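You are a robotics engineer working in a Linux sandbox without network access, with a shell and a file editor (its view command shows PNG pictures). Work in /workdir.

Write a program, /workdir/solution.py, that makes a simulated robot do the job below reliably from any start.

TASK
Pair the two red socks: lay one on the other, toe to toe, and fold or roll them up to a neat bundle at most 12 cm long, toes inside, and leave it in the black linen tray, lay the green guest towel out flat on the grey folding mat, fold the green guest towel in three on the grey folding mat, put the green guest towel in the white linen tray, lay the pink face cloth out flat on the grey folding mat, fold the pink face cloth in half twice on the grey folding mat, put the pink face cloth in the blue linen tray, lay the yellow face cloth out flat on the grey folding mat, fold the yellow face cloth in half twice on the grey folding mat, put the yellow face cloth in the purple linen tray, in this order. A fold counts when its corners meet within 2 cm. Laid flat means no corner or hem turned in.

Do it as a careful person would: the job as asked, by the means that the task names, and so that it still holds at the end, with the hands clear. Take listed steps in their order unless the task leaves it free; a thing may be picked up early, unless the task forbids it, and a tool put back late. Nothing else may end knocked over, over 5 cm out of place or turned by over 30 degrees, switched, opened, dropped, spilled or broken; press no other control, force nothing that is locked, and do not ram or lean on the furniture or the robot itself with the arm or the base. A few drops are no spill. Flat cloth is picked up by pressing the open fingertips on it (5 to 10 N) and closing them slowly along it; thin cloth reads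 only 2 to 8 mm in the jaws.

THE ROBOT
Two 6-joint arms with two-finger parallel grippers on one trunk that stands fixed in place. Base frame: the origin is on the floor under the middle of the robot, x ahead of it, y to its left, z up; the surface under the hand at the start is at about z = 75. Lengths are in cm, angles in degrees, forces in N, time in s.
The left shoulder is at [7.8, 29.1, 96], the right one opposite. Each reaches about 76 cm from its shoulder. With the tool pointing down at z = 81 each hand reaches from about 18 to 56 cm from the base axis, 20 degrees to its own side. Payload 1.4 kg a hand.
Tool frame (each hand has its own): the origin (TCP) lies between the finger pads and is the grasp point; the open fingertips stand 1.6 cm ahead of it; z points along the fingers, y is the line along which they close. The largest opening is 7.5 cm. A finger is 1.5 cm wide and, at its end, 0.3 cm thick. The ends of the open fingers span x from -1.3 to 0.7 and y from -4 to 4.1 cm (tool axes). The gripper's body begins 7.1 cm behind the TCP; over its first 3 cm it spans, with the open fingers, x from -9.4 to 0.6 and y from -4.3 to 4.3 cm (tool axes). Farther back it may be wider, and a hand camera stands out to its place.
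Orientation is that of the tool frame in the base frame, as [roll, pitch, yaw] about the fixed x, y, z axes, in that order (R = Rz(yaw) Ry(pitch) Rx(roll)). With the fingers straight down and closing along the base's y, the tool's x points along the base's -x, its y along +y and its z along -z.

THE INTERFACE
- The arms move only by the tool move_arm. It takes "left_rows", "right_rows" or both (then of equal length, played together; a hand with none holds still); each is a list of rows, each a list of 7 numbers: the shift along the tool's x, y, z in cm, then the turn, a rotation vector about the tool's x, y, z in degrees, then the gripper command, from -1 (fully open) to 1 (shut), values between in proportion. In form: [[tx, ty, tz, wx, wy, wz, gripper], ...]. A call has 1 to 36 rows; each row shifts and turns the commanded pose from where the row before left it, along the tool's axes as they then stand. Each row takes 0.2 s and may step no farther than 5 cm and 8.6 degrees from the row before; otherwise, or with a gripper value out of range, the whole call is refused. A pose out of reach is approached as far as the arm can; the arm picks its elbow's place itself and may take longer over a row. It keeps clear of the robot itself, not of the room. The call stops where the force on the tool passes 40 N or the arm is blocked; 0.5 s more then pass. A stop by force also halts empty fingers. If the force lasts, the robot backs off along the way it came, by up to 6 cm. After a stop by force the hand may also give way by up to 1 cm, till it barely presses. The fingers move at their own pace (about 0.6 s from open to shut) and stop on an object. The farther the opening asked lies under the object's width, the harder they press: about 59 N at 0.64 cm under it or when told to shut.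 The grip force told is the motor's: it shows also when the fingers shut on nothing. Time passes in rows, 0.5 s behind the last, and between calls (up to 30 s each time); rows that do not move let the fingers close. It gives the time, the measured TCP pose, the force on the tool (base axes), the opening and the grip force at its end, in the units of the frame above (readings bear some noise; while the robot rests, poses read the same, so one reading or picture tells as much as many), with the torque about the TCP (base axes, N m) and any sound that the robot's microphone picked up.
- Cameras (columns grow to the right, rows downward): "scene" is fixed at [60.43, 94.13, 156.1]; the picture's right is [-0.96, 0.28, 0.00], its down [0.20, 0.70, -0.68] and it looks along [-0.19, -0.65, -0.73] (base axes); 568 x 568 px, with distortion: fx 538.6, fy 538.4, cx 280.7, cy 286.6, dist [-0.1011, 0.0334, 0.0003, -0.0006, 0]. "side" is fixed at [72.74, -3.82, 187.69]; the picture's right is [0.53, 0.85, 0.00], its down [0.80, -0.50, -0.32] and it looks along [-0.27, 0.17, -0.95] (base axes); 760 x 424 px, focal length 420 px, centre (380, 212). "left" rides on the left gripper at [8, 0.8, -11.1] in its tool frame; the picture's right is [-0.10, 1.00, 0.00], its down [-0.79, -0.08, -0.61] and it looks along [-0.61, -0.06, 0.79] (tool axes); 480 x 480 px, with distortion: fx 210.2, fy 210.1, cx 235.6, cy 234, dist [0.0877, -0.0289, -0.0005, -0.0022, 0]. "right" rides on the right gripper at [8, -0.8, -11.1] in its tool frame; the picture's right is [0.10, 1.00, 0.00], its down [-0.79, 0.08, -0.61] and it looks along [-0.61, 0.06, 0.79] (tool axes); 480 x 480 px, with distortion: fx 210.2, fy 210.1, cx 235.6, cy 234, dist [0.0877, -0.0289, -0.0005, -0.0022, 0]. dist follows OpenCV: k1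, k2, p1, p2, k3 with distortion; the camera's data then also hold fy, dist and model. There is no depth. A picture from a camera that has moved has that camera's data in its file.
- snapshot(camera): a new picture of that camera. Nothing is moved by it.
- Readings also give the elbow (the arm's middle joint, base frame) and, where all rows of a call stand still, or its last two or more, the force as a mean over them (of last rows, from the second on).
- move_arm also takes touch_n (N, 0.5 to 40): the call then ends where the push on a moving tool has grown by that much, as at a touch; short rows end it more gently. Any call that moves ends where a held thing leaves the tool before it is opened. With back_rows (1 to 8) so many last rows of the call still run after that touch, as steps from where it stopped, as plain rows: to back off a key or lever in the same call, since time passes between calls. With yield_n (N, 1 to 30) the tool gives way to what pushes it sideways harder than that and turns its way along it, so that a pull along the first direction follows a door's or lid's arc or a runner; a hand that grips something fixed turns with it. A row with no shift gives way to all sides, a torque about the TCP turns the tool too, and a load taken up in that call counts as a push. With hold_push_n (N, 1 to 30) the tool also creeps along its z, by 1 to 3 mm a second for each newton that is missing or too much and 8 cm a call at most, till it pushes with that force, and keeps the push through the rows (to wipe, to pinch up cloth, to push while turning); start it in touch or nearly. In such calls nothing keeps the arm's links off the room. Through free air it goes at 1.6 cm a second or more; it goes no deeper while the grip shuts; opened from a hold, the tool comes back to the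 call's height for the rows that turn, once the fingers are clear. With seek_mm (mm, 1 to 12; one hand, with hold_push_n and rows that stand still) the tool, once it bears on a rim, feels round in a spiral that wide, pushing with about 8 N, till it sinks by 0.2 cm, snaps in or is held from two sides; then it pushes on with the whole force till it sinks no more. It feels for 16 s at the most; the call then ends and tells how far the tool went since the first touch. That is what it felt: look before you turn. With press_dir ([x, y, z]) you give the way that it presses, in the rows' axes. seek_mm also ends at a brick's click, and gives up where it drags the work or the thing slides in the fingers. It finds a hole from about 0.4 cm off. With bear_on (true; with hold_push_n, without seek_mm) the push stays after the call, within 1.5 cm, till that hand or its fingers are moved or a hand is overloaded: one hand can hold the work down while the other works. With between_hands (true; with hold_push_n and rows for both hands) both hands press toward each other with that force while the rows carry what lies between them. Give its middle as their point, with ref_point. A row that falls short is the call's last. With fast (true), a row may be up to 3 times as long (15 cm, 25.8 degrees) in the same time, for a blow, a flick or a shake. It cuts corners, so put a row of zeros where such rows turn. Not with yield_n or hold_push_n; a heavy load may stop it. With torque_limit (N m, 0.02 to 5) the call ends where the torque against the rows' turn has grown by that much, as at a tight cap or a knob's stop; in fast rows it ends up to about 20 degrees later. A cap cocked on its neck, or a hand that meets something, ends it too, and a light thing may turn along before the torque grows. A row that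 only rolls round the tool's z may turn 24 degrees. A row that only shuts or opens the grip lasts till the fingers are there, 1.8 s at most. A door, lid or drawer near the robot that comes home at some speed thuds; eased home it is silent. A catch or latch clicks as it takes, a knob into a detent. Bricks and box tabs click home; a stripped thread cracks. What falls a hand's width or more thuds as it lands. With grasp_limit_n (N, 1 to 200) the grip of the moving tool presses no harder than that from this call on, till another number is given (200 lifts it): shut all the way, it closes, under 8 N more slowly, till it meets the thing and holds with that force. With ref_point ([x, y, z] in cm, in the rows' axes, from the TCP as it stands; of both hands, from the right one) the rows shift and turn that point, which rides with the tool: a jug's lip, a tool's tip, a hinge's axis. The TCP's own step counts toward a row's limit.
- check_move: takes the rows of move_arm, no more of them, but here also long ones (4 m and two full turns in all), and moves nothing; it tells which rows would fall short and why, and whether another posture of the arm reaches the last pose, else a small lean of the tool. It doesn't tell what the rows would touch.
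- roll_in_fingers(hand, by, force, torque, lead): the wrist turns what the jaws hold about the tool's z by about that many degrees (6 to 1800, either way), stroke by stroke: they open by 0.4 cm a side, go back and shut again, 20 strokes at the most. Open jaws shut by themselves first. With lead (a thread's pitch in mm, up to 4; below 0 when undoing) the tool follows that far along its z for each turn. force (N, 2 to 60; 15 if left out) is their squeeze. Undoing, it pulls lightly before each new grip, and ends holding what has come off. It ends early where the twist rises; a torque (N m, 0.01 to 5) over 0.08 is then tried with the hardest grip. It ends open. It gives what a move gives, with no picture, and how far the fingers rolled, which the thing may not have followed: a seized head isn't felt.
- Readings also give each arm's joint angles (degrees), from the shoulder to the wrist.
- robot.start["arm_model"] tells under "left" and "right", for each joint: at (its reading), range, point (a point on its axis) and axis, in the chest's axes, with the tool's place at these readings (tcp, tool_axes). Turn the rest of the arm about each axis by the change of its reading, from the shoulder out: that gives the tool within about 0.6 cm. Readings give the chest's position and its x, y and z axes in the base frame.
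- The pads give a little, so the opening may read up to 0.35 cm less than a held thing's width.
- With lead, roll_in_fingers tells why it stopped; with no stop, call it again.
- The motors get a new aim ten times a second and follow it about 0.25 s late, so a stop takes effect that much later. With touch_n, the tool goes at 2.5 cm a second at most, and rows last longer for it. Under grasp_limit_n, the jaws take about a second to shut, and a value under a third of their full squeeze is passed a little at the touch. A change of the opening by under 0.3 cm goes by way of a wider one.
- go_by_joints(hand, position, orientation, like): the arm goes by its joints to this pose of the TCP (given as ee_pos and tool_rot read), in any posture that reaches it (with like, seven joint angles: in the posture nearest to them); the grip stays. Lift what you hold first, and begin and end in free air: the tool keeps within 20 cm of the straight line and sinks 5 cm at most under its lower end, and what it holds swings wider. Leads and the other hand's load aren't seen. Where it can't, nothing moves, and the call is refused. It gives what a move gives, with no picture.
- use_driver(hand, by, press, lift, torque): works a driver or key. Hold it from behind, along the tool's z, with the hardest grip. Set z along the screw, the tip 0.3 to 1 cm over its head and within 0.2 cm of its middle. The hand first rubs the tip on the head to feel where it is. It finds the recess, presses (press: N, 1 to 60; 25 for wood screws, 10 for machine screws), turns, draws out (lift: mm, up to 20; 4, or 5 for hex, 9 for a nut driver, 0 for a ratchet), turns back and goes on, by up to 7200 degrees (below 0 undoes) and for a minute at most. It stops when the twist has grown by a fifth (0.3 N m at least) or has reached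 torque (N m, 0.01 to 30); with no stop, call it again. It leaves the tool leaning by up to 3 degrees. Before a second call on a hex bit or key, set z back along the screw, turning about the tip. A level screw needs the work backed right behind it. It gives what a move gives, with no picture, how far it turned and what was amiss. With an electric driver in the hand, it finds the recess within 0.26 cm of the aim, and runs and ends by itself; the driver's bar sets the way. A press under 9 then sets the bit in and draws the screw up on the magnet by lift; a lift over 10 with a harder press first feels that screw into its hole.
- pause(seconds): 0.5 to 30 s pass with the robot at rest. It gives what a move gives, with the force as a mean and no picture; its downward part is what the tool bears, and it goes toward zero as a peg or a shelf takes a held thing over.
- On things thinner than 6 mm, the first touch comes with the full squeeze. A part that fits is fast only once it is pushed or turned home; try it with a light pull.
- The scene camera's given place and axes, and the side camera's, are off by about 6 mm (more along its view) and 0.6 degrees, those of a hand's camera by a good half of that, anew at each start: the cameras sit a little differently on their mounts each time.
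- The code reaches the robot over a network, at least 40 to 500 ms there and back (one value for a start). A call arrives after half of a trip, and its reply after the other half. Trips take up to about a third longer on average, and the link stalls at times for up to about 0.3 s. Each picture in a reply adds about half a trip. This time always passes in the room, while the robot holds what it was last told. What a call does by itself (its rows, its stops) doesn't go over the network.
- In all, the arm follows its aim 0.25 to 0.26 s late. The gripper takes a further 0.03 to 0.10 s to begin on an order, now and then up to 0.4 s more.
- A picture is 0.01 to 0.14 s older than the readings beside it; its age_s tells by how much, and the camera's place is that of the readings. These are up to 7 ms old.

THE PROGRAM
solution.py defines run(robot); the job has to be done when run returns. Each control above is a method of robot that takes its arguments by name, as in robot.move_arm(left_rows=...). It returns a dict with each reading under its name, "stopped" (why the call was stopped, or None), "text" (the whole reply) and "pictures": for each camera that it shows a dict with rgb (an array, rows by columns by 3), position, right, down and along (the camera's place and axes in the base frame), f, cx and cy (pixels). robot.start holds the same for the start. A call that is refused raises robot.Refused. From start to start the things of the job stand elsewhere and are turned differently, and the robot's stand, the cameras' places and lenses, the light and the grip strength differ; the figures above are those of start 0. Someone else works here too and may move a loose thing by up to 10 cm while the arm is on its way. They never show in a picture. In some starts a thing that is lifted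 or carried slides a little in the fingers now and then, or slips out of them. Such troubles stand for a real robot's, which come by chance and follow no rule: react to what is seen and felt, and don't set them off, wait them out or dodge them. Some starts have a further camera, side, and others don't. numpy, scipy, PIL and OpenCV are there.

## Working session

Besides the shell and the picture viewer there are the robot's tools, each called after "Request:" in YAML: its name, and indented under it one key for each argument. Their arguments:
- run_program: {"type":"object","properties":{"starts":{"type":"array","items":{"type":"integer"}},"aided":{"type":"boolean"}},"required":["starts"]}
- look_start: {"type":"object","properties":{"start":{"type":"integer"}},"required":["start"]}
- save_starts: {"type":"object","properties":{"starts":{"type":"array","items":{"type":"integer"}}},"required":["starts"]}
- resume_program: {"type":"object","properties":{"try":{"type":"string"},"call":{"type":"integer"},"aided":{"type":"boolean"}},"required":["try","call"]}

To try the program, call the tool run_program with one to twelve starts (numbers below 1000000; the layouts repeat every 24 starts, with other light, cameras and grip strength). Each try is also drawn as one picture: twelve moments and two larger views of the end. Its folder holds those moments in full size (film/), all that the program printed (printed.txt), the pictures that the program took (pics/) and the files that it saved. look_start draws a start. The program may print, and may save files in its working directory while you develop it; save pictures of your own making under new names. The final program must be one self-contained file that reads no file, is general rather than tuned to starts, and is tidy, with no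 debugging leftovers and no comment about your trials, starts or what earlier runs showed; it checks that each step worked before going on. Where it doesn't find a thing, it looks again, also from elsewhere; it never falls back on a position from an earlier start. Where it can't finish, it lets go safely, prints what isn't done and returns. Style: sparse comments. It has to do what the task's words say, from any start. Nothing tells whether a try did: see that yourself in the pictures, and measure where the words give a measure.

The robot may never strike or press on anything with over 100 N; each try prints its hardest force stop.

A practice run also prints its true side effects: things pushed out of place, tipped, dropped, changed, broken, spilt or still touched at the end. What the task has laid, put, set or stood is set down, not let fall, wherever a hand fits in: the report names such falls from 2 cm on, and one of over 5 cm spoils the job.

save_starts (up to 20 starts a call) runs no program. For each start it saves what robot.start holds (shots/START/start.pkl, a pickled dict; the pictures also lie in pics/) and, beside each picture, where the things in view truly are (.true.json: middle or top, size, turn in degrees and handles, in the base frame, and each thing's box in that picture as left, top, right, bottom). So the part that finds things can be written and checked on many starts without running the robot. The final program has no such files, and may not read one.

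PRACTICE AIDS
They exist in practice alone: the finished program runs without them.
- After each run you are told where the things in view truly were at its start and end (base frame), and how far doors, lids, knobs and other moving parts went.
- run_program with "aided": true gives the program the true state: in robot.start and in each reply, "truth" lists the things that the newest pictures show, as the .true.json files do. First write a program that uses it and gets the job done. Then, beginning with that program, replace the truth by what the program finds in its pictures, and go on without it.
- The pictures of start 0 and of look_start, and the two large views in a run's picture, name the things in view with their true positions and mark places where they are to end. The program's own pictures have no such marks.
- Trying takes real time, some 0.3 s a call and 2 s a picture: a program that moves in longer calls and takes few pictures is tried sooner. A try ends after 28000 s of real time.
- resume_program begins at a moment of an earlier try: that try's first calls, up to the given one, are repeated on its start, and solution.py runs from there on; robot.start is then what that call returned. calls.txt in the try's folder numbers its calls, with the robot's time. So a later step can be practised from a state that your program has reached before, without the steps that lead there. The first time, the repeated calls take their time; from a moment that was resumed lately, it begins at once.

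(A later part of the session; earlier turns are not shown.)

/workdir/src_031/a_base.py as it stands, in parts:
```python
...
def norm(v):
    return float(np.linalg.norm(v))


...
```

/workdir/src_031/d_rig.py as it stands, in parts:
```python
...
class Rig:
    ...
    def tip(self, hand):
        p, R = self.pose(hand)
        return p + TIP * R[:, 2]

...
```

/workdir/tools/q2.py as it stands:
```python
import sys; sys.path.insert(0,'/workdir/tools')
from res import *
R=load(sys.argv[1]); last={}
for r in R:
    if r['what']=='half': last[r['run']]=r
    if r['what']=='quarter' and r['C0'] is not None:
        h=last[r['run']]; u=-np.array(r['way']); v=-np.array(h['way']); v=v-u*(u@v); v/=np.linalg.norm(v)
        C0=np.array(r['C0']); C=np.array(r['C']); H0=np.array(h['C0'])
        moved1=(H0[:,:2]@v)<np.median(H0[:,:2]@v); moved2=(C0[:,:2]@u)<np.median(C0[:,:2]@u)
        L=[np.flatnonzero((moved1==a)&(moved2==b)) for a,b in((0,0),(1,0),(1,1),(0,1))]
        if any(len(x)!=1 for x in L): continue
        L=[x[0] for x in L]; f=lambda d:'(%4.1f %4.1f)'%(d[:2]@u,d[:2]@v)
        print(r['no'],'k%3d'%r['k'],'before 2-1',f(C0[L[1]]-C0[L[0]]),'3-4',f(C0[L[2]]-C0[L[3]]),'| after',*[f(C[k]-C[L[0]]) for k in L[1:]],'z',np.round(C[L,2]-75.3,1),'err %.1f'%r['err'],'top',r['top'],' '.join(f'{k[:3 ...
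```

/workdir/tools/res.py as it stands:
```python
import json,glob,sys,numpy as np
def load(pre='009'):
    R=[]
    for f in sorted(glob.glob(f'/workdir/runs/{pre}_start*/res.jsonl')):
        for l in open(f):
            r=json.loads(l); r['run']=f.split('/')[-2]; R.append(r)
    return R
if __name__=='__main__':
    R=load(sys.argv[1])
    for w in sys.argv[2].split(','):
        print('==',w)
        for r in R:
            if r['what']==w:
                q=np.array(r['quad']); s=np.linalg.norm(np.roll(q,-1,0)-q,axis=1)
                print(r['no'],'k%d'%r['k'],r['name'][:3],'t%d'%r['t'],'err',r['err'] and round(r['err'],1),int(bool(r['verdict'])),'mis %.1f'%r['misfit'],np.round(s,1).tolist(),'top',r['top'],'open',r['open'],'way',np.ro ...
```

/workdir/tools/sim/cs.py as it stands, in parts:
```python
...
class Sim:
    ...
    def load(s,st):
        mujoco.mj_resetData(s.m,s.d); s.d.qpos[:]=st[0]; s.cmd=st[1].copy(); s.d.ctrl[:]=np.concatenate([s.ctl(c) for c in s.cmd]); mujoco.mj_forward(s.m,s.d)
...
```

```bash
cd /workdir; cat /tmp/q2.py; python3 - <<'P'
import json,glob,numpy as np
np.set_printoptions(precision=1,suppress=True,linewidth=220)
for pre in ('030','031'):
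  print(pre)
  for d in sorted(glob.glob('runs/%s_*'%pre)):
    rs=[json.loads(l) for l in open(d+'/res.jsonl')]; e=None
    for r in rs:
        if r['what']=='ended': e=r
        if r['what']=='half' and r.get('C') and e:
            C0,C,Ce=(np.array(x) for x in (r['C0'],r['C'],e['C'])); way=np.array(r['way']); out=[]
            for h,(pt,ends,o) in sorted(r['grips'].items()):
                i=np.linalg.norm(C0[:,:2]-pt,axis=1).argmin(); j=np.linalg.norm(C0[:,:2]-ends,axis=1).argmin(); tip=np.array(e['tips'][h])
                out+=[h[0],'top-low',(C[i]-C[j])[:2],'low moved',(C[j]-C0[j])[:2],'held-tip',Ce[i]-tip,'fin-tip',(C[i]-tip)[:2],'z%.1f'%(C[i,2]-75.3)]
            if pre=='031' or d[-1] in '018': print(d[-3:],r['V'].get('arc'),r['V'].get('short'),r['V'].get('tuck'),*out)
P
```

```text
import json,glob,numpy as np,sys
np.set_printoptions(precision=1,suppress=True,linewidth=240,floatmode='fixed',sign=' ')
A={'left':[],'right':[]}
for f in sorted(glob.glob('runs/%s_start*/res.jsonl'%sys.argv[1])):
    R=[json.loads(l) for l in open(f)]
    for i,r in enumerate(R):
        if r['what']=='half' and r['C']:
            C0=np.array(r['C0'])[:,:2]; C=np.array(r['C'])[:,:2]; w=np.array(r['way']); s=np.array([-w[1],w[0]]); q0=np.array(r['q0'])
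            o=np.argsort(C0@w); st=o[:2][np.argsort(-C0[o[:2]]@s)]; mv=o[2:][np.argsort(-C0[o[2:]]@s)]; B=np.array([w,s]).T
            e=[x for x in R[max(0,i-3):i] if x['what']=='ended'][-1]; E=np.array(e['C'])
            for j,h in enumerate(('left','right')):
                p=[x for x in R[max(0,i-8):i] if x['what']=='pinch' and x['hand']==h][-1]
                d=[x for x in R[max(0,i-8):i] if x['what']=='drift' and x['hand']==h][-1]
                tip=np.array(e['tips'][h]); S,M=st[j],mv[j]; pt,ends,out=r['grips'][h]
                qs=q0[np.linalg.norm(q0-C0[S],axis=1).argmin()]; qm=q0[np.linalg.norm(q0-C0[M],axis=1).argmin()]
                seen=np.array(d['seen'] or [0,0])
                A[h].append(np.r_[(C0[S]-qs)@B,(C0[M]-qm)@B,(np.array(p['tip'][:2])-pt)@B,(tip[:2]-ends-seen)@B,(C[S]-C0[S]-seen)@B,(E[M,:2]-tip[:2])@B,E[M,2]-tip[2],(C[M]-tip[:2])@B,(C[M]-C[S])@B-[r['V']['short'],r['V']['tuck']],(out+180)%360-180,p['lean'],p['gap']])
print('stat-quad(2) mov-quad(2) pinch-point(2) tip-goal(2) drift-seen(2) held-tip(3) final-tip(2) err(2) out lean gap')
for h in A:
    a=np.array(A[h]); print(h); print(a[:14]); print('mean',a.mean(0)); print('sd  ',a.std(0)); print('corr x',np.array([np.corrcoef(a[:,k],a[:,15])[0,1] for k in range(a.shape[1])]))
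030
100 None 0.3 1.0 l top-low [0.6 0.5] low moved [0.9 0.5] held-tip [0.7 2.  0.3] fin-tip [-1.8  2.3] z2.6 r top-low [-0.8  0.9] low moved [ 0.3 -0.1] held-tip [ 0.3 -1.8  1.4] fin-tip [-2.6 -1.9] z1.4
100 None 0.0 1.0 l top-low [0.1 0.5] low moved [1.  0.1] held-tip [ 0.4  1.8 -0.2] fin-tip [-2.5  2.4] z1.9 r top-low [-1.6  1.3] low moved [0.6 0.1] held-tip [-0.6  0.6 -0.3] fin-tip [-4.  -2.2] z0.6
108 None 0.0 1.0 l top-low [-0.9  0.6] low moved [0.9 0.2] held-tip [ 0.5  1.2 -0.2] fin-tip [-2.5  1.9] z1.9 r top-low [-1.3  2.6] low moved [-0.2  0. ] held-tip [ 0.5 -1.9  0.2] fin-tip [-3.  -1.8] z4.5
118 None 0.0 1.0 l top-low [0.3 0.6] low moved [0.9 0.1] held-tip [ 0.6  1.8 -0.2] fin-tip [-1.8  2.5] z2.5 r top-low [-2.   1.2] low moved [ 1.1 -0.2] held-tip [-0.2 -1.2  0. ] fin-tip [-4.3 -1.6] z1.4
118 None 0.3 1.3 l top-low [-0.2  1.3] low moved [0.8 0.1] held-tip [-0.   0.9  2.5] fin-tip [-2.7  2.7] z0.3 r top-low [-1.8  1.7] low moved [ 1.1 -0.3] held-tip [-0.3 -1.3  0. ] fin-tip [-4.2 -1.5] z1.9
118 None 0.3 1.3 l top-low [0.1 0.9] low moved [ 0.7 -0.1] held-tip [ 0.3  1.2 -0.2] fin-tip [-2.5  2.2] z1.6 r top-low [-0.5  1.8] low moved [ 0.9 -0.3] held-tip [-0.  -1.6  0. ] fin-tip [-3.4 -2. ] z2.2
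118 None 0.3 1.3 l top-low [0.3 1. ] low moved [0.5 0.2] held-tip [0.5 2.2 0.1] fin-tip [-2.3  2.9] z1.8 r top-low [-1.4  1.2] low moved [ 0.5 -0.3] held-tip [ 0.8 -1.7 -0.3] fin-tip [-4.5 -2.3] z1.7
118 None 0.0 1.0 l top-low [-0.1  0.8] low moved [0.5 0.2] held-tip [0.3 1.8 1.5] fin-tip [-2.3  2.9] z1.3 r top-low [0.3 1. ] low moved [ 0.8 -0.2] held-tip [-0.  -1.5  1.7] fin-tip [-2.7 -2.4] z1.2
031
120 0.32 0.4 1.3 l top-low [0.9 1.2] low moved [-0.2 -0.2] held-tip [ 0.5  1.6 -0.1] fin-tip [-2.8  2.1] z1.8 r top-low [-0.6  1.4] low moved [ 0.7 -0.2] held-tip [ 0.  -0.9  2.4] fin-tip [-3.2 -2.5] z1.0
120 0.32 0.4 1.0 l top-low [2.7 1.3] low moved [-0.2 -0.2] held-tip [ 1.4  1.9 -0.1] fin-tip [-1.3  2.4] z2.4 r top-low [1.1 1.4] low moved [0.4 0. ] held-tip [ 0.  -0.7  1.3] fin-tip [-1.6 -2.2] z1.2
120 0.25 0.0 1.0 l top-low [0.6 1.1] low moved [0.3 0. ] held-tip [ 0.3  1.3 -0.4] fin-tip [-2.7  2. ] z1.6 r top-low [0.1 2.2] low moved [ 0.5 -0.5] held-tip [ 0.4 -1.5 -0.3] fin-tip [-2.6 -1.9] z2.4
120 0.32 0.0 1.0 l top-low [1.4 1.1] low moved [ 1.1 -0.1] held-tip [ 0.6  2.  -0.1] fin-tip [-1.1  2.4] z2.5 r top-low [-1.1  1.7] low moved [ 1.4 -0.2] held-tip [ 0.4 -1.5 -0.2] fin-tip [-3.3 -1.9] z1.3
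123 0.25 0.0 1.3 l top-low [2.4 0.8] low moved [-0.2  0.3] held-tip [0.6 1.2 0.1] fin-tip [-2.2  2. ] z1.9 r top-low [-0.5  2. ] low moved [ 0.7 -0.2] held-tip [ 0.2 -1.8 -0.1] fin-tip [-4.1 -1.7] z2.5
123 0.25 0.4 1.0 l top-low [2.  1.5] low moved [-0.5 -0.7] held-tip [0.5 1.  0. ] fin-tip [-2.6  2.8] z1.5 r top-low [-0.6  1.6] low moved [ 1.3 -0.5] held-tip [ 0.3 -1.8 -0. ] fin-tip [-3.5 -2.2] z1.6
123 0.32 0.4 1.0 l top-low [1.4 2.2] low moved [-1.6 -0.5] held-tip [1.5 2.  0.9] fin-tip [-2.7  3. ] z2.0 r top-low [-1.1  1.6] low moved [ 0.7 -0.4] held-tip [ 0.4 -1.6  0.2] fin-tip [-2.9 -2.4] z2.0
123 0.32 0.4 1.0 l top-low [2.3 0.8] low moved [-0.1 -0.6] held-tip [0.6 1.5 0.2] fin-tip [-2.2  2.4] z1.9 r top-low [-0.1  1.3] low moved [ 1.  -0.3] held-tip [ 0.6 -1.8 -0.1] fin-tip [-2.9 -1.9] z2.1
123 0.25 0.0 1.3 l top-low [2.1 0.6] low moved [-1.2  0.4] held-tip [-0.3 -0.2  2. ] fin-tip [-1.9  2.1] z0.9 r top-low [-0.3  1.3] low moved [ 0.9 -0.3] held-tip [ 0.3 -1.9  0. ] fin-tip [-3.1 -1.9] z2.0
126 0.32 0.4 1.3 l top-low [2.1 1.2] low moved [-1.6  0.3] held-tip [ 0.4  1.8 -0.2] fin-tip [-2.5  2.5] z1.1 r top-low [3.8 1.5] low moved [-2.3  0.4] held-tip [ 1.8 -1.5  0.2] fin-tip [-0.8 -3. ] z4.0
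127 0.25 0.0 1.0 l top-low [0.8 0.6] low moved [-0.3  0. ] held-tip [0.1 0.7 2.1] fin-tip [-2.9  2. ] z0.8 r top-low [2.2 0.5] low moved [-0.7  0.6] held-tip [ 0.7 -1.9  1.6] fin-tip [-1.9 -2.5] z0.9
127 0.25 0.4 1.3 l top-low [2.5 1.6] low moved [-1.5  0. ] held-tip [ 0.2  1.8 -0.1] fin-tip [-2.2  2.2] z2.0 r top-low [0.9 1.5] low moved [ 1.1 -0.4] held-tip [ 0.6 -1.7 -0.2] fin-tip [-1.8 -2.6] z2.1
127 0.32 0.0 1.3 l top-low [0.8 1.2] low moved [ 0.2 -0.2] held-tip [ 0.5  1.6 -0.1] fin-tip [-2.4  2.2] z1.1 r top-low [0.7 1.3] low moved [0.  0.4] held-tip [ 0.5 -1.4 -0.4] fin-tip [-2.1 -2.1] z2.1
132 0.32 0.4 1.3 l top-low [0.8 1.2] low moved [-0.1 -0.3] held-tip [ 0.3  1.9 -0.1] fin-tip [-3.2  2. ] z1.6 r top-low [1.8 1.6] low moved [ 0.8 -0.6] held-tip [ 0.5 -0.1 -0.1] fin-tip [-1.6 -2.5] z1.5
132 0.25 0.0 1.0 l top-low [0.4 0.5] low moved [0.5 0.1] held-tip [ 0.4  1.3 -0.1] fin-tip [-2.   1.9] z2.5 r top-low [-0.2  1. ] low moved [ 1.2 -0.3] held-tip [ 0.7 -1.9  0.1] fin-tip [-2.8 -2.5] z1.2
132 0.32 0.0 1.0 l top-low [1.6 0.7] low moved [ 0.1 -0.4] held-tip [ 0.4  1.8 -0.2] fin-tip [-1.3  2. ] z2.6 r top-low [-0.1  1.3] low moved [ 0.6 -0.6] held-tip [ 0.4 -1.4  2. ] fin-tip [-2.5 -2.5] z1.1
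132 0.25 0.4 1.0 l top-low [1.3 0.6] low moved [ 0.7 -0. ] held-tip [ 0.3  1.8 -0.1] fin-tip [-1.9  1.7] z2.6 r top-low [-0.8  1.8] low moved [ 0.8 -0.4] held-tip [0.  0.2 2.1] fin-tip [-2.4 -2.1] z1.1
132 0.32 0.4 1.3 l top-low [0.5 1.5] low moved [ 0.6 -0.2] held-tip [0.  1.9 2. ] fin-tip [-2.4  2.4] z0.5 r top-low [3.4 2. ] low moved [ 0.2 -0.1] held-tip [ 0.6 -1.6  1. ] fin-tip [-0.4 -1.9] z1.5
137 0.32 0.0 1.0 l top-low [3.4 1.9] low moved [-1.7 -1.2] held-tip [ 0.9  0.8 -0.3] fin-tip [-3.   3.4] z2.0 r top-low [-0.4  1.4] low moved [ 0.5 -0.2] held-tip [ 0.4 -1.3  0.1] fin-tip [-3.2 -1.6] z1.3
137 0.25 0.0 1.0 l top-low [5.1 2.1] low moved [-1.9 -1.8] held-tip [0.7 1.4 0.7] fin-tip [-0.7  2.8] z1.9 r top-low [-0.5  1.4] low moved [ 1.3 -0.3] held-tip [ 0.1 -0.5  2.6] fin-tip [-2.7 -1.7] z0.8
137 0.32 0.0 1.0 l top-low [1.8 0.7] low moved [-0.6 -1. ] held-tip [ 0.7  0.6 -0.1] fin-tip [-3.4  2.6] z2.9 r top-low [-0.8  1.1] low moved [ 1.2 -0.3] held-tip [ 0.4 -1.4  0.1] fin-tip [-3.2 -1.7] z1.4
137 0.32 0.0 1.3 l top-low [3.  0.8] low moved [-1.5 -0.7] held-tip [ 0.6  0.7 -0.1] fin-tip [-1.5  2.2] z2.4 r top-low [-0.3  1.6] low moved [ 1.1 -0.2] held-tip [ 0.5 -1.5  0.1] fin-tip [-2.6 -2. ] z2.0
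137 0.32 0.4 1.3 l top-low [ 3.  -0.6] low moved [0.  0.2] held-tip [-0.2 -0.4 -0.3] fin-tip [-1.8  2.3] z1.6 r top-low [-0.5  1. ] low moved [ 1.  -0.2] held-tip [ 0.2 -1.8  0.2] fin-tip [-3.4 -1.8] z1.7
137 0.32 0.4 1.0 l top-low [3.1 1.2] low moved [-1.1 -0.1] held-tip [0.5 1.8 0.1] fin-tip [-2.1  2.2] z2.0 r top-low [1.7 1.8] low moved [-0.6  0. ] held-tip [ 0.7 -1.5 -0. ] fin-tip [-2.  -1.7] z2.3
```

```bash
cd /workdir; python3 /tmp/q2.py 030 | grep -v "^ \[\|^\[\["; python3 /tmp/q2.py 031 | grep -v "^ \[\|^\[\["; cat /tmp/quart.py | head -30; python3 /tmp/quart.py 030 | cut -c1-200 | tail -34
```

```text
stat-quad(2) mov-quad(2) pinch-point(2) tip-goal(2) drift-seen(2) held-tip(3) final-tip(2) err(2) out lean gap
left
mean [-0.1 -0.2 -0.3  0.0  0.2 -0.0 -0.0 -0.1  0.2  0.2  0.3  1.3  0.5 -2.5  2.3 -0.1 -0.4 13.6 17.1  0.5]
sd   [  0.3   0.3   0.3   0.4   0.2   0.3   0.2   0.2   0.2   0.2   0.3   0.6   0.8   0.6   0.5   0.6   0.4  10.1  11.7   0.1]
corr x [-0.4 -0.0 -0.1  0.1  0.0 -0.0  0.2  0.2  0.2 -0.0 -0.1 -0.0 -0.0  0.8  0.0  1.0  0.1  0.4  0.3 -0.3]
right
mean [ -0.0   0.4  -0.2  -0.0   0.3  -0.0  -0.2   0.1   0.3  -0.3   0.4  -1.5   0.4  -3.3  -2.3  -1.1   0.3 -13.1   9.9   0.6]
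sd   [  0.4   0.4   0.4   0.3   0.2   0.2   0.2   0.2   0.3   0.3   0.5   0.5   0.8   1.0   0.5   0.8   0.4  12.2   7.3   0.2]
corr x [-0.0 -0.4  0.3  0.3  0.1  0.4  0.3 -0.2  0.3  0.1  0.3 -0.1  0.1  0.8 -0.4  1.0 -0.3 -0.0  0.3 -0.1]
stat-quad(2) mov-quad(2) pinch-point(2) tip-goal(2) drift-seen(2) held-tip(3) final-tip(2) err(2) out lean gap
left
mean [-0.2 -0.3 -0.5  0.1  0.3 -0.2  0.3 -0.2 -0.8 -0.1  0.5  1.3  0.2 -2.1  2.4  1.8 -0.1 18.1 21.8  0.6]
sd   [  0.3   0.4   0.1   0.3   0.3   0.3   0.5   0.3   0.8   0.3   0.4   0.6   0.7   0.7   0.5   1.1   0.5  12.6  12.8   0.2]
corr x [ 0.3  0.1  0.3 -0.2  0.6 -0.8  0.7 -0.2 -0.8 -0.2  0.2 -0.3 -0.1  0.5  0.4  1.0  0.2  0.6  0.7 -0.5]
right
mean [ -0.1   0.4  -0.5   0.1   0.1  -0.0   0.0   0.0   0.0  -0.2   0.4  -1.4   0.5  -2.6  -2.1   0.2   0.3 -10.1   7.3   0.5]
sd   [ 0.4  0.4  0.2  0.3  0.2  0.2  0.2  0.1  0.5  0.4  0.3  0.6  0.9  0.8  0.4  1.3  0.4  6.0  4.9  0.2]
corr x [-0.3  0.2 -0.3 -0.0  0.0  0.4  0.6 -0.0 -0.8 -0.1  0.6 -0.1 -0.0  0.9 -0.3  1.0 -0.4  0.1  0.5 -0.3]
import json,glob,numpy as np,sys
np.set_printoptions(precision=1,suppress=True,linewidth=220,floatmode='fixed',sign=' ')
rows=[]
for f in sorted(glob.glob('runs/%s_start*/res.jsonl'%sys.argv[1])):
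    R=[json.loads(l) for l in open(f)]
    for i,r in enumerate(R):
        if r['what']=='half' and r['C']:
            C0=np.array(r['C0'])[:,:2]; C=np.array(r['C'])[:,:2]; w=np.array(r['way']); s=np.array([-w[1],w[0]])
            o=np.argsort(C0@w); st=o[:2][np.argsort(-C0[o[:2]]@s)]; mv=o[2:][np.argsort(-C0[o[2:]]@s)]
            L1,L4,L2,L3=st[0],st[1],mv[0],mv[1]; B=np.array([w,s]).T
            h=(C[L2]-C[L1])@B,(C[L3]-C[L4])@B
            nx=[x for x in R[i+1:i+8] if x['what'] in('quarter','half','flat')]
            txt='%3d k%3d tuck %.1f sh %.1f | L2-L1 %s L3-L4 %s'%(r['no'],r['k'],r['V']['tuck'],r['V']['short'],h[0],h[1])
            if nx and nx[0]['what']=='quarter' and nx[0]['err']<6:
                n=nx[0]; Q=np.array(n['C']); D=(Q[:,:2]-Q[L1,:2])@B
                txt+=' | in %.1f wide %.1f past %.1f | L2 %s L3 %s L4 %s z %s err %.1f'%(n['V']['inset'],n['V']['wide'],n['V']['past'],D[L2],D[L3],D[L4],Q[[L3,L4],2]-75.3,n['err'])
                rows.append(np.r_[h[0],h[1],n['V']['inset'],n['V']['wide'],n['V']['past'],D[L2],D[L3],D[L4]])
            print(txt)
rows=np.array(rows); np.set_printoptions(precision=2); print(rows.mean(0)); print(rows.std(0))
104 k 54 tuck 1.0 sh 0.0 | L2-L1 [-0.3  0.5] L3-L4 [-0.9  0.8] | in 3.2 wide 0.3 past 0.4 | L2 [-0.5  0.6] L3 [-0.4  1.4] L4 [ 0.0 -0.1] z [ 1.5  2.2] err 1.6
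104 k 81 tuck 1.0 sh 0.3 | L2-L1 [ 0.2  0.3] L3-L4 [ 0.0  1.0] | in 2.2 wide 0.3 past 0.4 | L2 [ 0.2  0.3] L3 [ 0.2  0.7] L4 [ 0.2 -2.2] z [ 1.7  2.0] err 2.9
104 k113 tuck 1.3 sh 0.0 | L2-L1 [-1.7  1.0] L3-L4 [-2.6  2.1]
104 k126 tuck 1.0 sh 0.0 | L2-L1 [ 0.2  0.8] L3-L4 [-1.9  1.7]
104 k153 tuck 1.3 sh 0.0 | L2-L1 [ 0.0  1.5] L3-L4 [-1.4  2.1]
104 k163 tuck 1.3 sh 0.3 | L2-L1 [ 0.1  0.9] L3-L4 [-0.2  1.5] | in 3.2 wide 0.9 past 0.9 | L2 [ 0.3  1.5] L3 [-1.3  2.5] L4 [-1.2  2.2] z [ 0.7  1.8] err 2.9
108 k162 tuck 1.0 sh 0.0 | L2-L1 [-1.0  0.5] L3-L4 [-1.7  2.4]
109 k117 tuck 1.3 sh 0.0 | L2-L1 [-0.8  1.1] L3-L4 [-0.1  1.8] | in 2.2 wide 0.9 past 0.4 | L2 [-0.8  1.3] L3 [-1.7  1.0] L4 [-1.7 -0.4] z [ 1.5  2.9] err 2.0
113 k 70 tuck 1.0 sh 0.0 | L2-L1 [ 0.7  0.6] L3-L4 [ 0.1  1.6] | in 2.2 wide 0.9 past 0.4 | L2 [ 0.5  0.8] L3 [-1.2  1.4] L4 [-1.0 -0.2] z [ 0.7  1.9] err 1.8
113 k102 tuck 1.0 sh 0.3 | L2-L1 [ 1.7  0.1] L3-L4 [-0.9  1.4] | in 3.2 wide 0.3 past 0.4 | L2 [ 1.7  0.5] L3 [-1.2 -0.0] L4 [-0.8 -1.0] z [ 0.6  2.1] err 2.9
113 k124 tuck 1.0 sh 0.3 | L2-L1 [ 0.7  1.1] L3-L4 [-1.9  1.3] | in 3.2 wide 0.3 past 0.4 | L2 [ 0.5  1.3] L3 [-0.4  1.5] L4 [ 1.3  0.6] z [ 1.9  2.2] err 1.9
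113 k168 tuck 1.0 sh 0.3 | L2-L1 [-0.4 -0.2] L3-L4 [-2.0  1.6]
115 k 27 tuck 1.3 sh 0.3 | L2-L1 [-0.0 -0.3] L3-L4 [-0.8  1.0]
115 k 49 tuck 1.0 sh 0.0 | L2-L1 [-1.0  0.6] L3-L4 [ 0.4  0.6] | in 2.2 wide 0.3 past 0.9 | L2 [-1.1  0.5] L3 [-1.5  2.0] L4 [-2.2 -0.5] z [ 0.3  2.1] err 2.5
115 k 70 tuck 1.3 sh 0.3 | L2-L1 [ 0.7  0.8] L3-L4 [-1.3  1.1] | in 2.2 wide 0.9 past 0.4 | L2 [ 0.0  0.8] L3 [-1.5  0.8] L4 [-0.9 -0.2] z [ 0.8  2.7] err 1.7
115 k 98 tuck 1.3 sh 0.3 | L2-L1 [ 0.2  0.5] L3-L4 [ 0.1  1.0] | in 3.2 wide 0.3 past 0.4 | L2 [-0.1  0.5] L3 [ 0.8 -0.5] L4 [ 0.3 -1.9] z [ 1.9  3.0] err 2.4
115 k128 tuck 1.0 sh 0.0 | L2-L1 [-0.2  0.2] L3-L4 [-0.6  1.5] | in 2.2 wide 0.9 past 0.4 | L2 [-0.5  0.7] L3 [-3.2  0.1] L4 [-2.5 -1.0] z [ 0.5  2.3] err 3.2
115 k150 tuck 1.3 sh 0.3 | L2-L1 [ 0.3  0.5] L3-L4 [ 0.3  1.9] | in 3.2 wide 0.9 past 0.9 | L2 [ 0.3  0.5] L3 [-2.0  1.3] L4 [-1.2 -0.4] z [ 0.3  1.9] err 2.4
115 k183 tuck 1.0 sh 0.3 | L2-L1 [ 1.0  0.9] L3-L4 [-0.1  1.5] | in 2.2 wide 0.9 past 0.9 | L2 [ 0.8  0.9] L3 [-0.9  0.9] L4 [-1.3 -0.5] z [ 1.3  1.7] err 2.5
115 k205 tuck 1.3 sh 0.3 | L2-L1 [-0.2  0.3] L3-L4 [-0.7  1.7] | in 2.2 wide 0.3 past 0.4 | L2 [-0.3  0.5] L3 [-1.6 -0.0] L4 [-1.3 -1.4] z [ 1.8  2.1] err 2.2
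118 k 82 tuck 1.0 sh 0.0 | L2-L1 [ 0.3  0.6] L3-L4 [-2.1  1.1] | in 2.2 wide 0.9 past 0.4 | L2 [-0.6  0.2] L3 [-1.4  0.5] L4 [ 0.7 -1.2] z [ 3.0  2.8] err 2.7
118 k109 tuck 1.3 sh 0.3 | L2-L1 [-0.2  1.3] L3-L4 [-1.9  1.6]
118 k119 tuck 1.3 sh 0.3 | L2-L1 [ 0.1  0.9] L3-L4 [-0.6  1.8] | in 3.2 wide 0.9 past 0.9 | L2 [-0.0  0.8] L3 [-1.5  0.6] L4 [-0.7 -0.5] z [ 0.3  2.0] err 1.6
118 k147 tuck 1.3 sh 0.3 | L2-L1 [ 0.3  1.0] L3-L4 [-1.4  1.2]
118 k183 tuck 1.0 sh 0.0 | L2-L1 [-0.1  0.8] L3-L4 [ 0.3  1.0] | in 2.2 wide 0.3 past 0.4 | L2 [-0.0  1.0] L3 [-0.7  0.7] L4 [-1.2 -0.3] z [ 1.6  2.7] err 1.8
 96 k156 tuck 1.3 sh 0.0 | L2-L1 [ 0.0  0.6] L3-L4 [-1.1  1.7] | in 2.2 wide 0.3 past 0.4 | L2 [-0.2  0.6] L3 [ 0.3  0.7] L4 [ 1.1 -0.9] z [ 2.1  2.4] err 2.0
 96 k191 tuck 1.3 sh 0.3 | L2-L1 [ 0.5  1.6] L3-L4 [-0.3  1.9]
 99 k 32 tuck 1.3 sh 0.0 | L2-L1 [ 0.6  0.7] L3-L4 [-1.4  1.5] | in 3.2 wide 0.3 past 0.4 | L2 [ 0.2  0.7] L3 [ 0.0  1.2] L4 [ 2.0 -0.4] z [ 1.5  2.3] err 2.5
 99 k 62 tuck 1.0 sh 0.0 | L2-L1 [-0.1  1.1] L3-L4 [-1.4  1.6] | in 2.2 wide 0.9 past 0.4 | L2 [-0.1  1.1] L3 [-0.6  1.3] L4 [ 0.9  0.1] z [ 2.2  2.4] err 1.9
 99 k 94 tuck 1.3 sh 0.3 | L2-L1 [ 0.8  1.2] L3-L4 [-1.8  1.6]
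 99 k127 tuck 1.0 sh 0.3 | L2-L1 [ 1.1  0.9] L3-L4 [-1.1  1.5] | in 2.2 wide 0.9 past 0.4 | L2 [ 0.7  0.9] L3 [-0.6  0.2] L4 [ 0.5 -1.1] z [ 1.7  2.1] err 2.0
 99 k163 tuck 1.0 sh 0.3 | L2-L1 [-0.7  0.7] L3-L4 [-1.9  1.2] | in 2.2 wide 0.3 past 0.4 | L2 [-0.7  0.7] L3 [-0.9  0.7] L4 [ 0.7 -1.1] z [ 1.9  2.2] err 2.4
[ 0.20  0.66 -0.73  1.34  2.52  0.61  0.52 -0.02  0.76 -0.89  0.91 -0.28 -0.51]
[ 0.60  0.27  0.73  0.34  0.47  0.30  0.21  0.58  0.31  0.84  0.76  1.14  0.92]
```

```bash
cd /workdir; export OMP_NUM_THREADS=1; cat > /tmp/held.py <<'P'
import json,glob,numpy as np,sys,pickle,cv2
np.set_printoptions(precision=1,suppress=True,linewidth=240,floatmode='fixed',sign=' ')
rows=[]
for pre in ('030','031'):
  for f in sorted(glob.glob('runs/%s_start*/res.jsonl'%pre)):
    R=[json.loads(l) for l in open(f)]
    for i,r in enumerate(R):
        if r['what'] in('half','part') and r['C']:
            C0=np.array(r['C0']); C=np.array(r['C']); w=np.array(r['way'])
            e=[x for x in R[max(0,i-3):i] if x['what']=='ended'][-1]; E=np.array(e['C'])
            for j,h in enumerate(r['grips']):
                p=[x for x in R[max(0,i-8):i] if x['what']=='pinch' and x['hand']==h][-1]
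                pt,ends,out=r['grips'][h]; M=np.linalg.norm(C0[:,:2]-pt,axis=1).argmin(); tip=np.array(e['tips'][h])
                o=np.array([np.cos(np.radians(out)),np.sin(np.radians(out))]); rel=C0[M,:2]-np.array(p['tip'][:2])
                rows.append((dict(run=f[:-10],k=e['k']+1+j,h=h,pre=pre,what=r['what']),[E[M,2]-tip[2],p['gap'],e['gaps'][h],p['lean'],abs((out-np.degrees(np.arctan2(w[1],w[0]))+180)%360-180),C0[M,2]-75.3,rel@o,abs(rel@[-o[1],o[0]]),p['force'][2],p['tip'][2]-75.3,(C[M,:2]-tip[:2])@w,C[M,2]-75.3,rel@w,tip[2]-75.3]))
A=np.array([r[1] for r in rows]); np.set_printoptions(precision=2)
print('heldz gap gapend lean skew z0 along across fz tipz fin finz relw endz')
for pre in ('030','031'):
  for what in ('half','part'):
    s=np.array([r[0]['pre']==pre and r[0]['what']==what for r in rows])
    for nm,m in (('stand',A[:,0]>1),('low',A[:,0]<=1)):
        print(pre,what,nm,(m&s).sum(),A[m&s].mean(0),'sd fin %.2f gap %.2f'%(A[m&s,10].std(),A[m&s,1].std()))
print(np.corrcoef(A.T)[0])
pickle.dump(rows,open('/tmp/held.pkl','wb'))
sel=[r for r in rows if r[0]['pre']=='031' and r[0]['what']=='half' and r[0]['h']=='right']
ims=[]
for grp in ([r for r in sel if r[1][0]>1][:4],[r for r in sel if r[1][0]<=1][:8]):
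    for r,a in grp:
        d=pickle.load(open(glob.glob('%s/v/%03d_*'%(r['run'],r['k']))[0],'rb')); im=d['views'][0]['rgb'][170:350,150:330]
        im=cv2.resize((255*(im/255.)**0.8).astype(np.uint8),(360,360),interpolation=cv2.INTER_CUBIC)[...,::-1].copy(); cv2.putText(im,'z%.1f g%.2f fin%.1f z%.1f'%(a[0],a[1],a[10],a[11]),(4,20),0,0.6,(255,255,255),2); ims.append(im)
cv2.imwrite('view/a.png',np.vstack([np.hstack(ims[i:i+4]) for i in range(0,12,4)]))
P
python3 /tmp/held.py
```

```text
heldz gap gapend lean skew z0 along across fz tipz fin finz relw endz
030 half stand 16 [ 1.81  0.59  0.41 14.69 12.24  0.73  2.48  2.17  5.09  0.36 -2.53  1.06  1.98  1.45] sd fin 0.62 gap 0.23
030 half low 54 [ 0.04  0.58  0.50 13.14 13.67  0.39  2.56  2.07  4.96  0.34 -3.00  1.80  2.04  1.47] sd fin 0.96 gap 0.13
030 part stand 14 [ 1.78  0.43  0.35 11.48 51.12  1.16  3.25  0.69  5.18  0.58 -2.69  1.03  1.93  1.53] sd fin 0.62 gap 0.13
030 part low 22 [ 0.14  0.52  0.47 13.68 25.15  0.50  3.13  1.33  5.23  0.43 -2.92  1.83  2.56  1.53] sd fin 0.75 gap 0.10
031 half stand 10 [ 1.91  0.57  0.37 10.96 10.58  0.92  2.36  1.95  5.05  0.30 -2.22  0.98  1.96  1.37] sd fin 0.74 gap 0.33
031 half low 38 [-0.02  0.56  0.50 15.48 14.98  0.37  2.54  2.14  4.95  0.39 -2.39  1.98  1.90  1.41] sd fin 0.73 gap 0.16
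031 part stand 7 [ 1.60  0.44  0.38 11.77 56.32  1.34  2.91  0.72  5.40  0.66 -2.47  1.43  1.75  1.56] sd fin 0.41 gap 0.07
031 part low 17 [ 0.05  0.52  0.48 13.58 30.57  0.40  3.18  1.26  5.15  0.42 -1.76  2.07  2.45  1.43] sd fin 1.00 gap 0.06
[ 1.00 -0.06 -0.44 -0.07  0.18  0.65 -0.02 -0.16  0.09  0.13 -0.00 -0.53 -0.18 -0.02]
```

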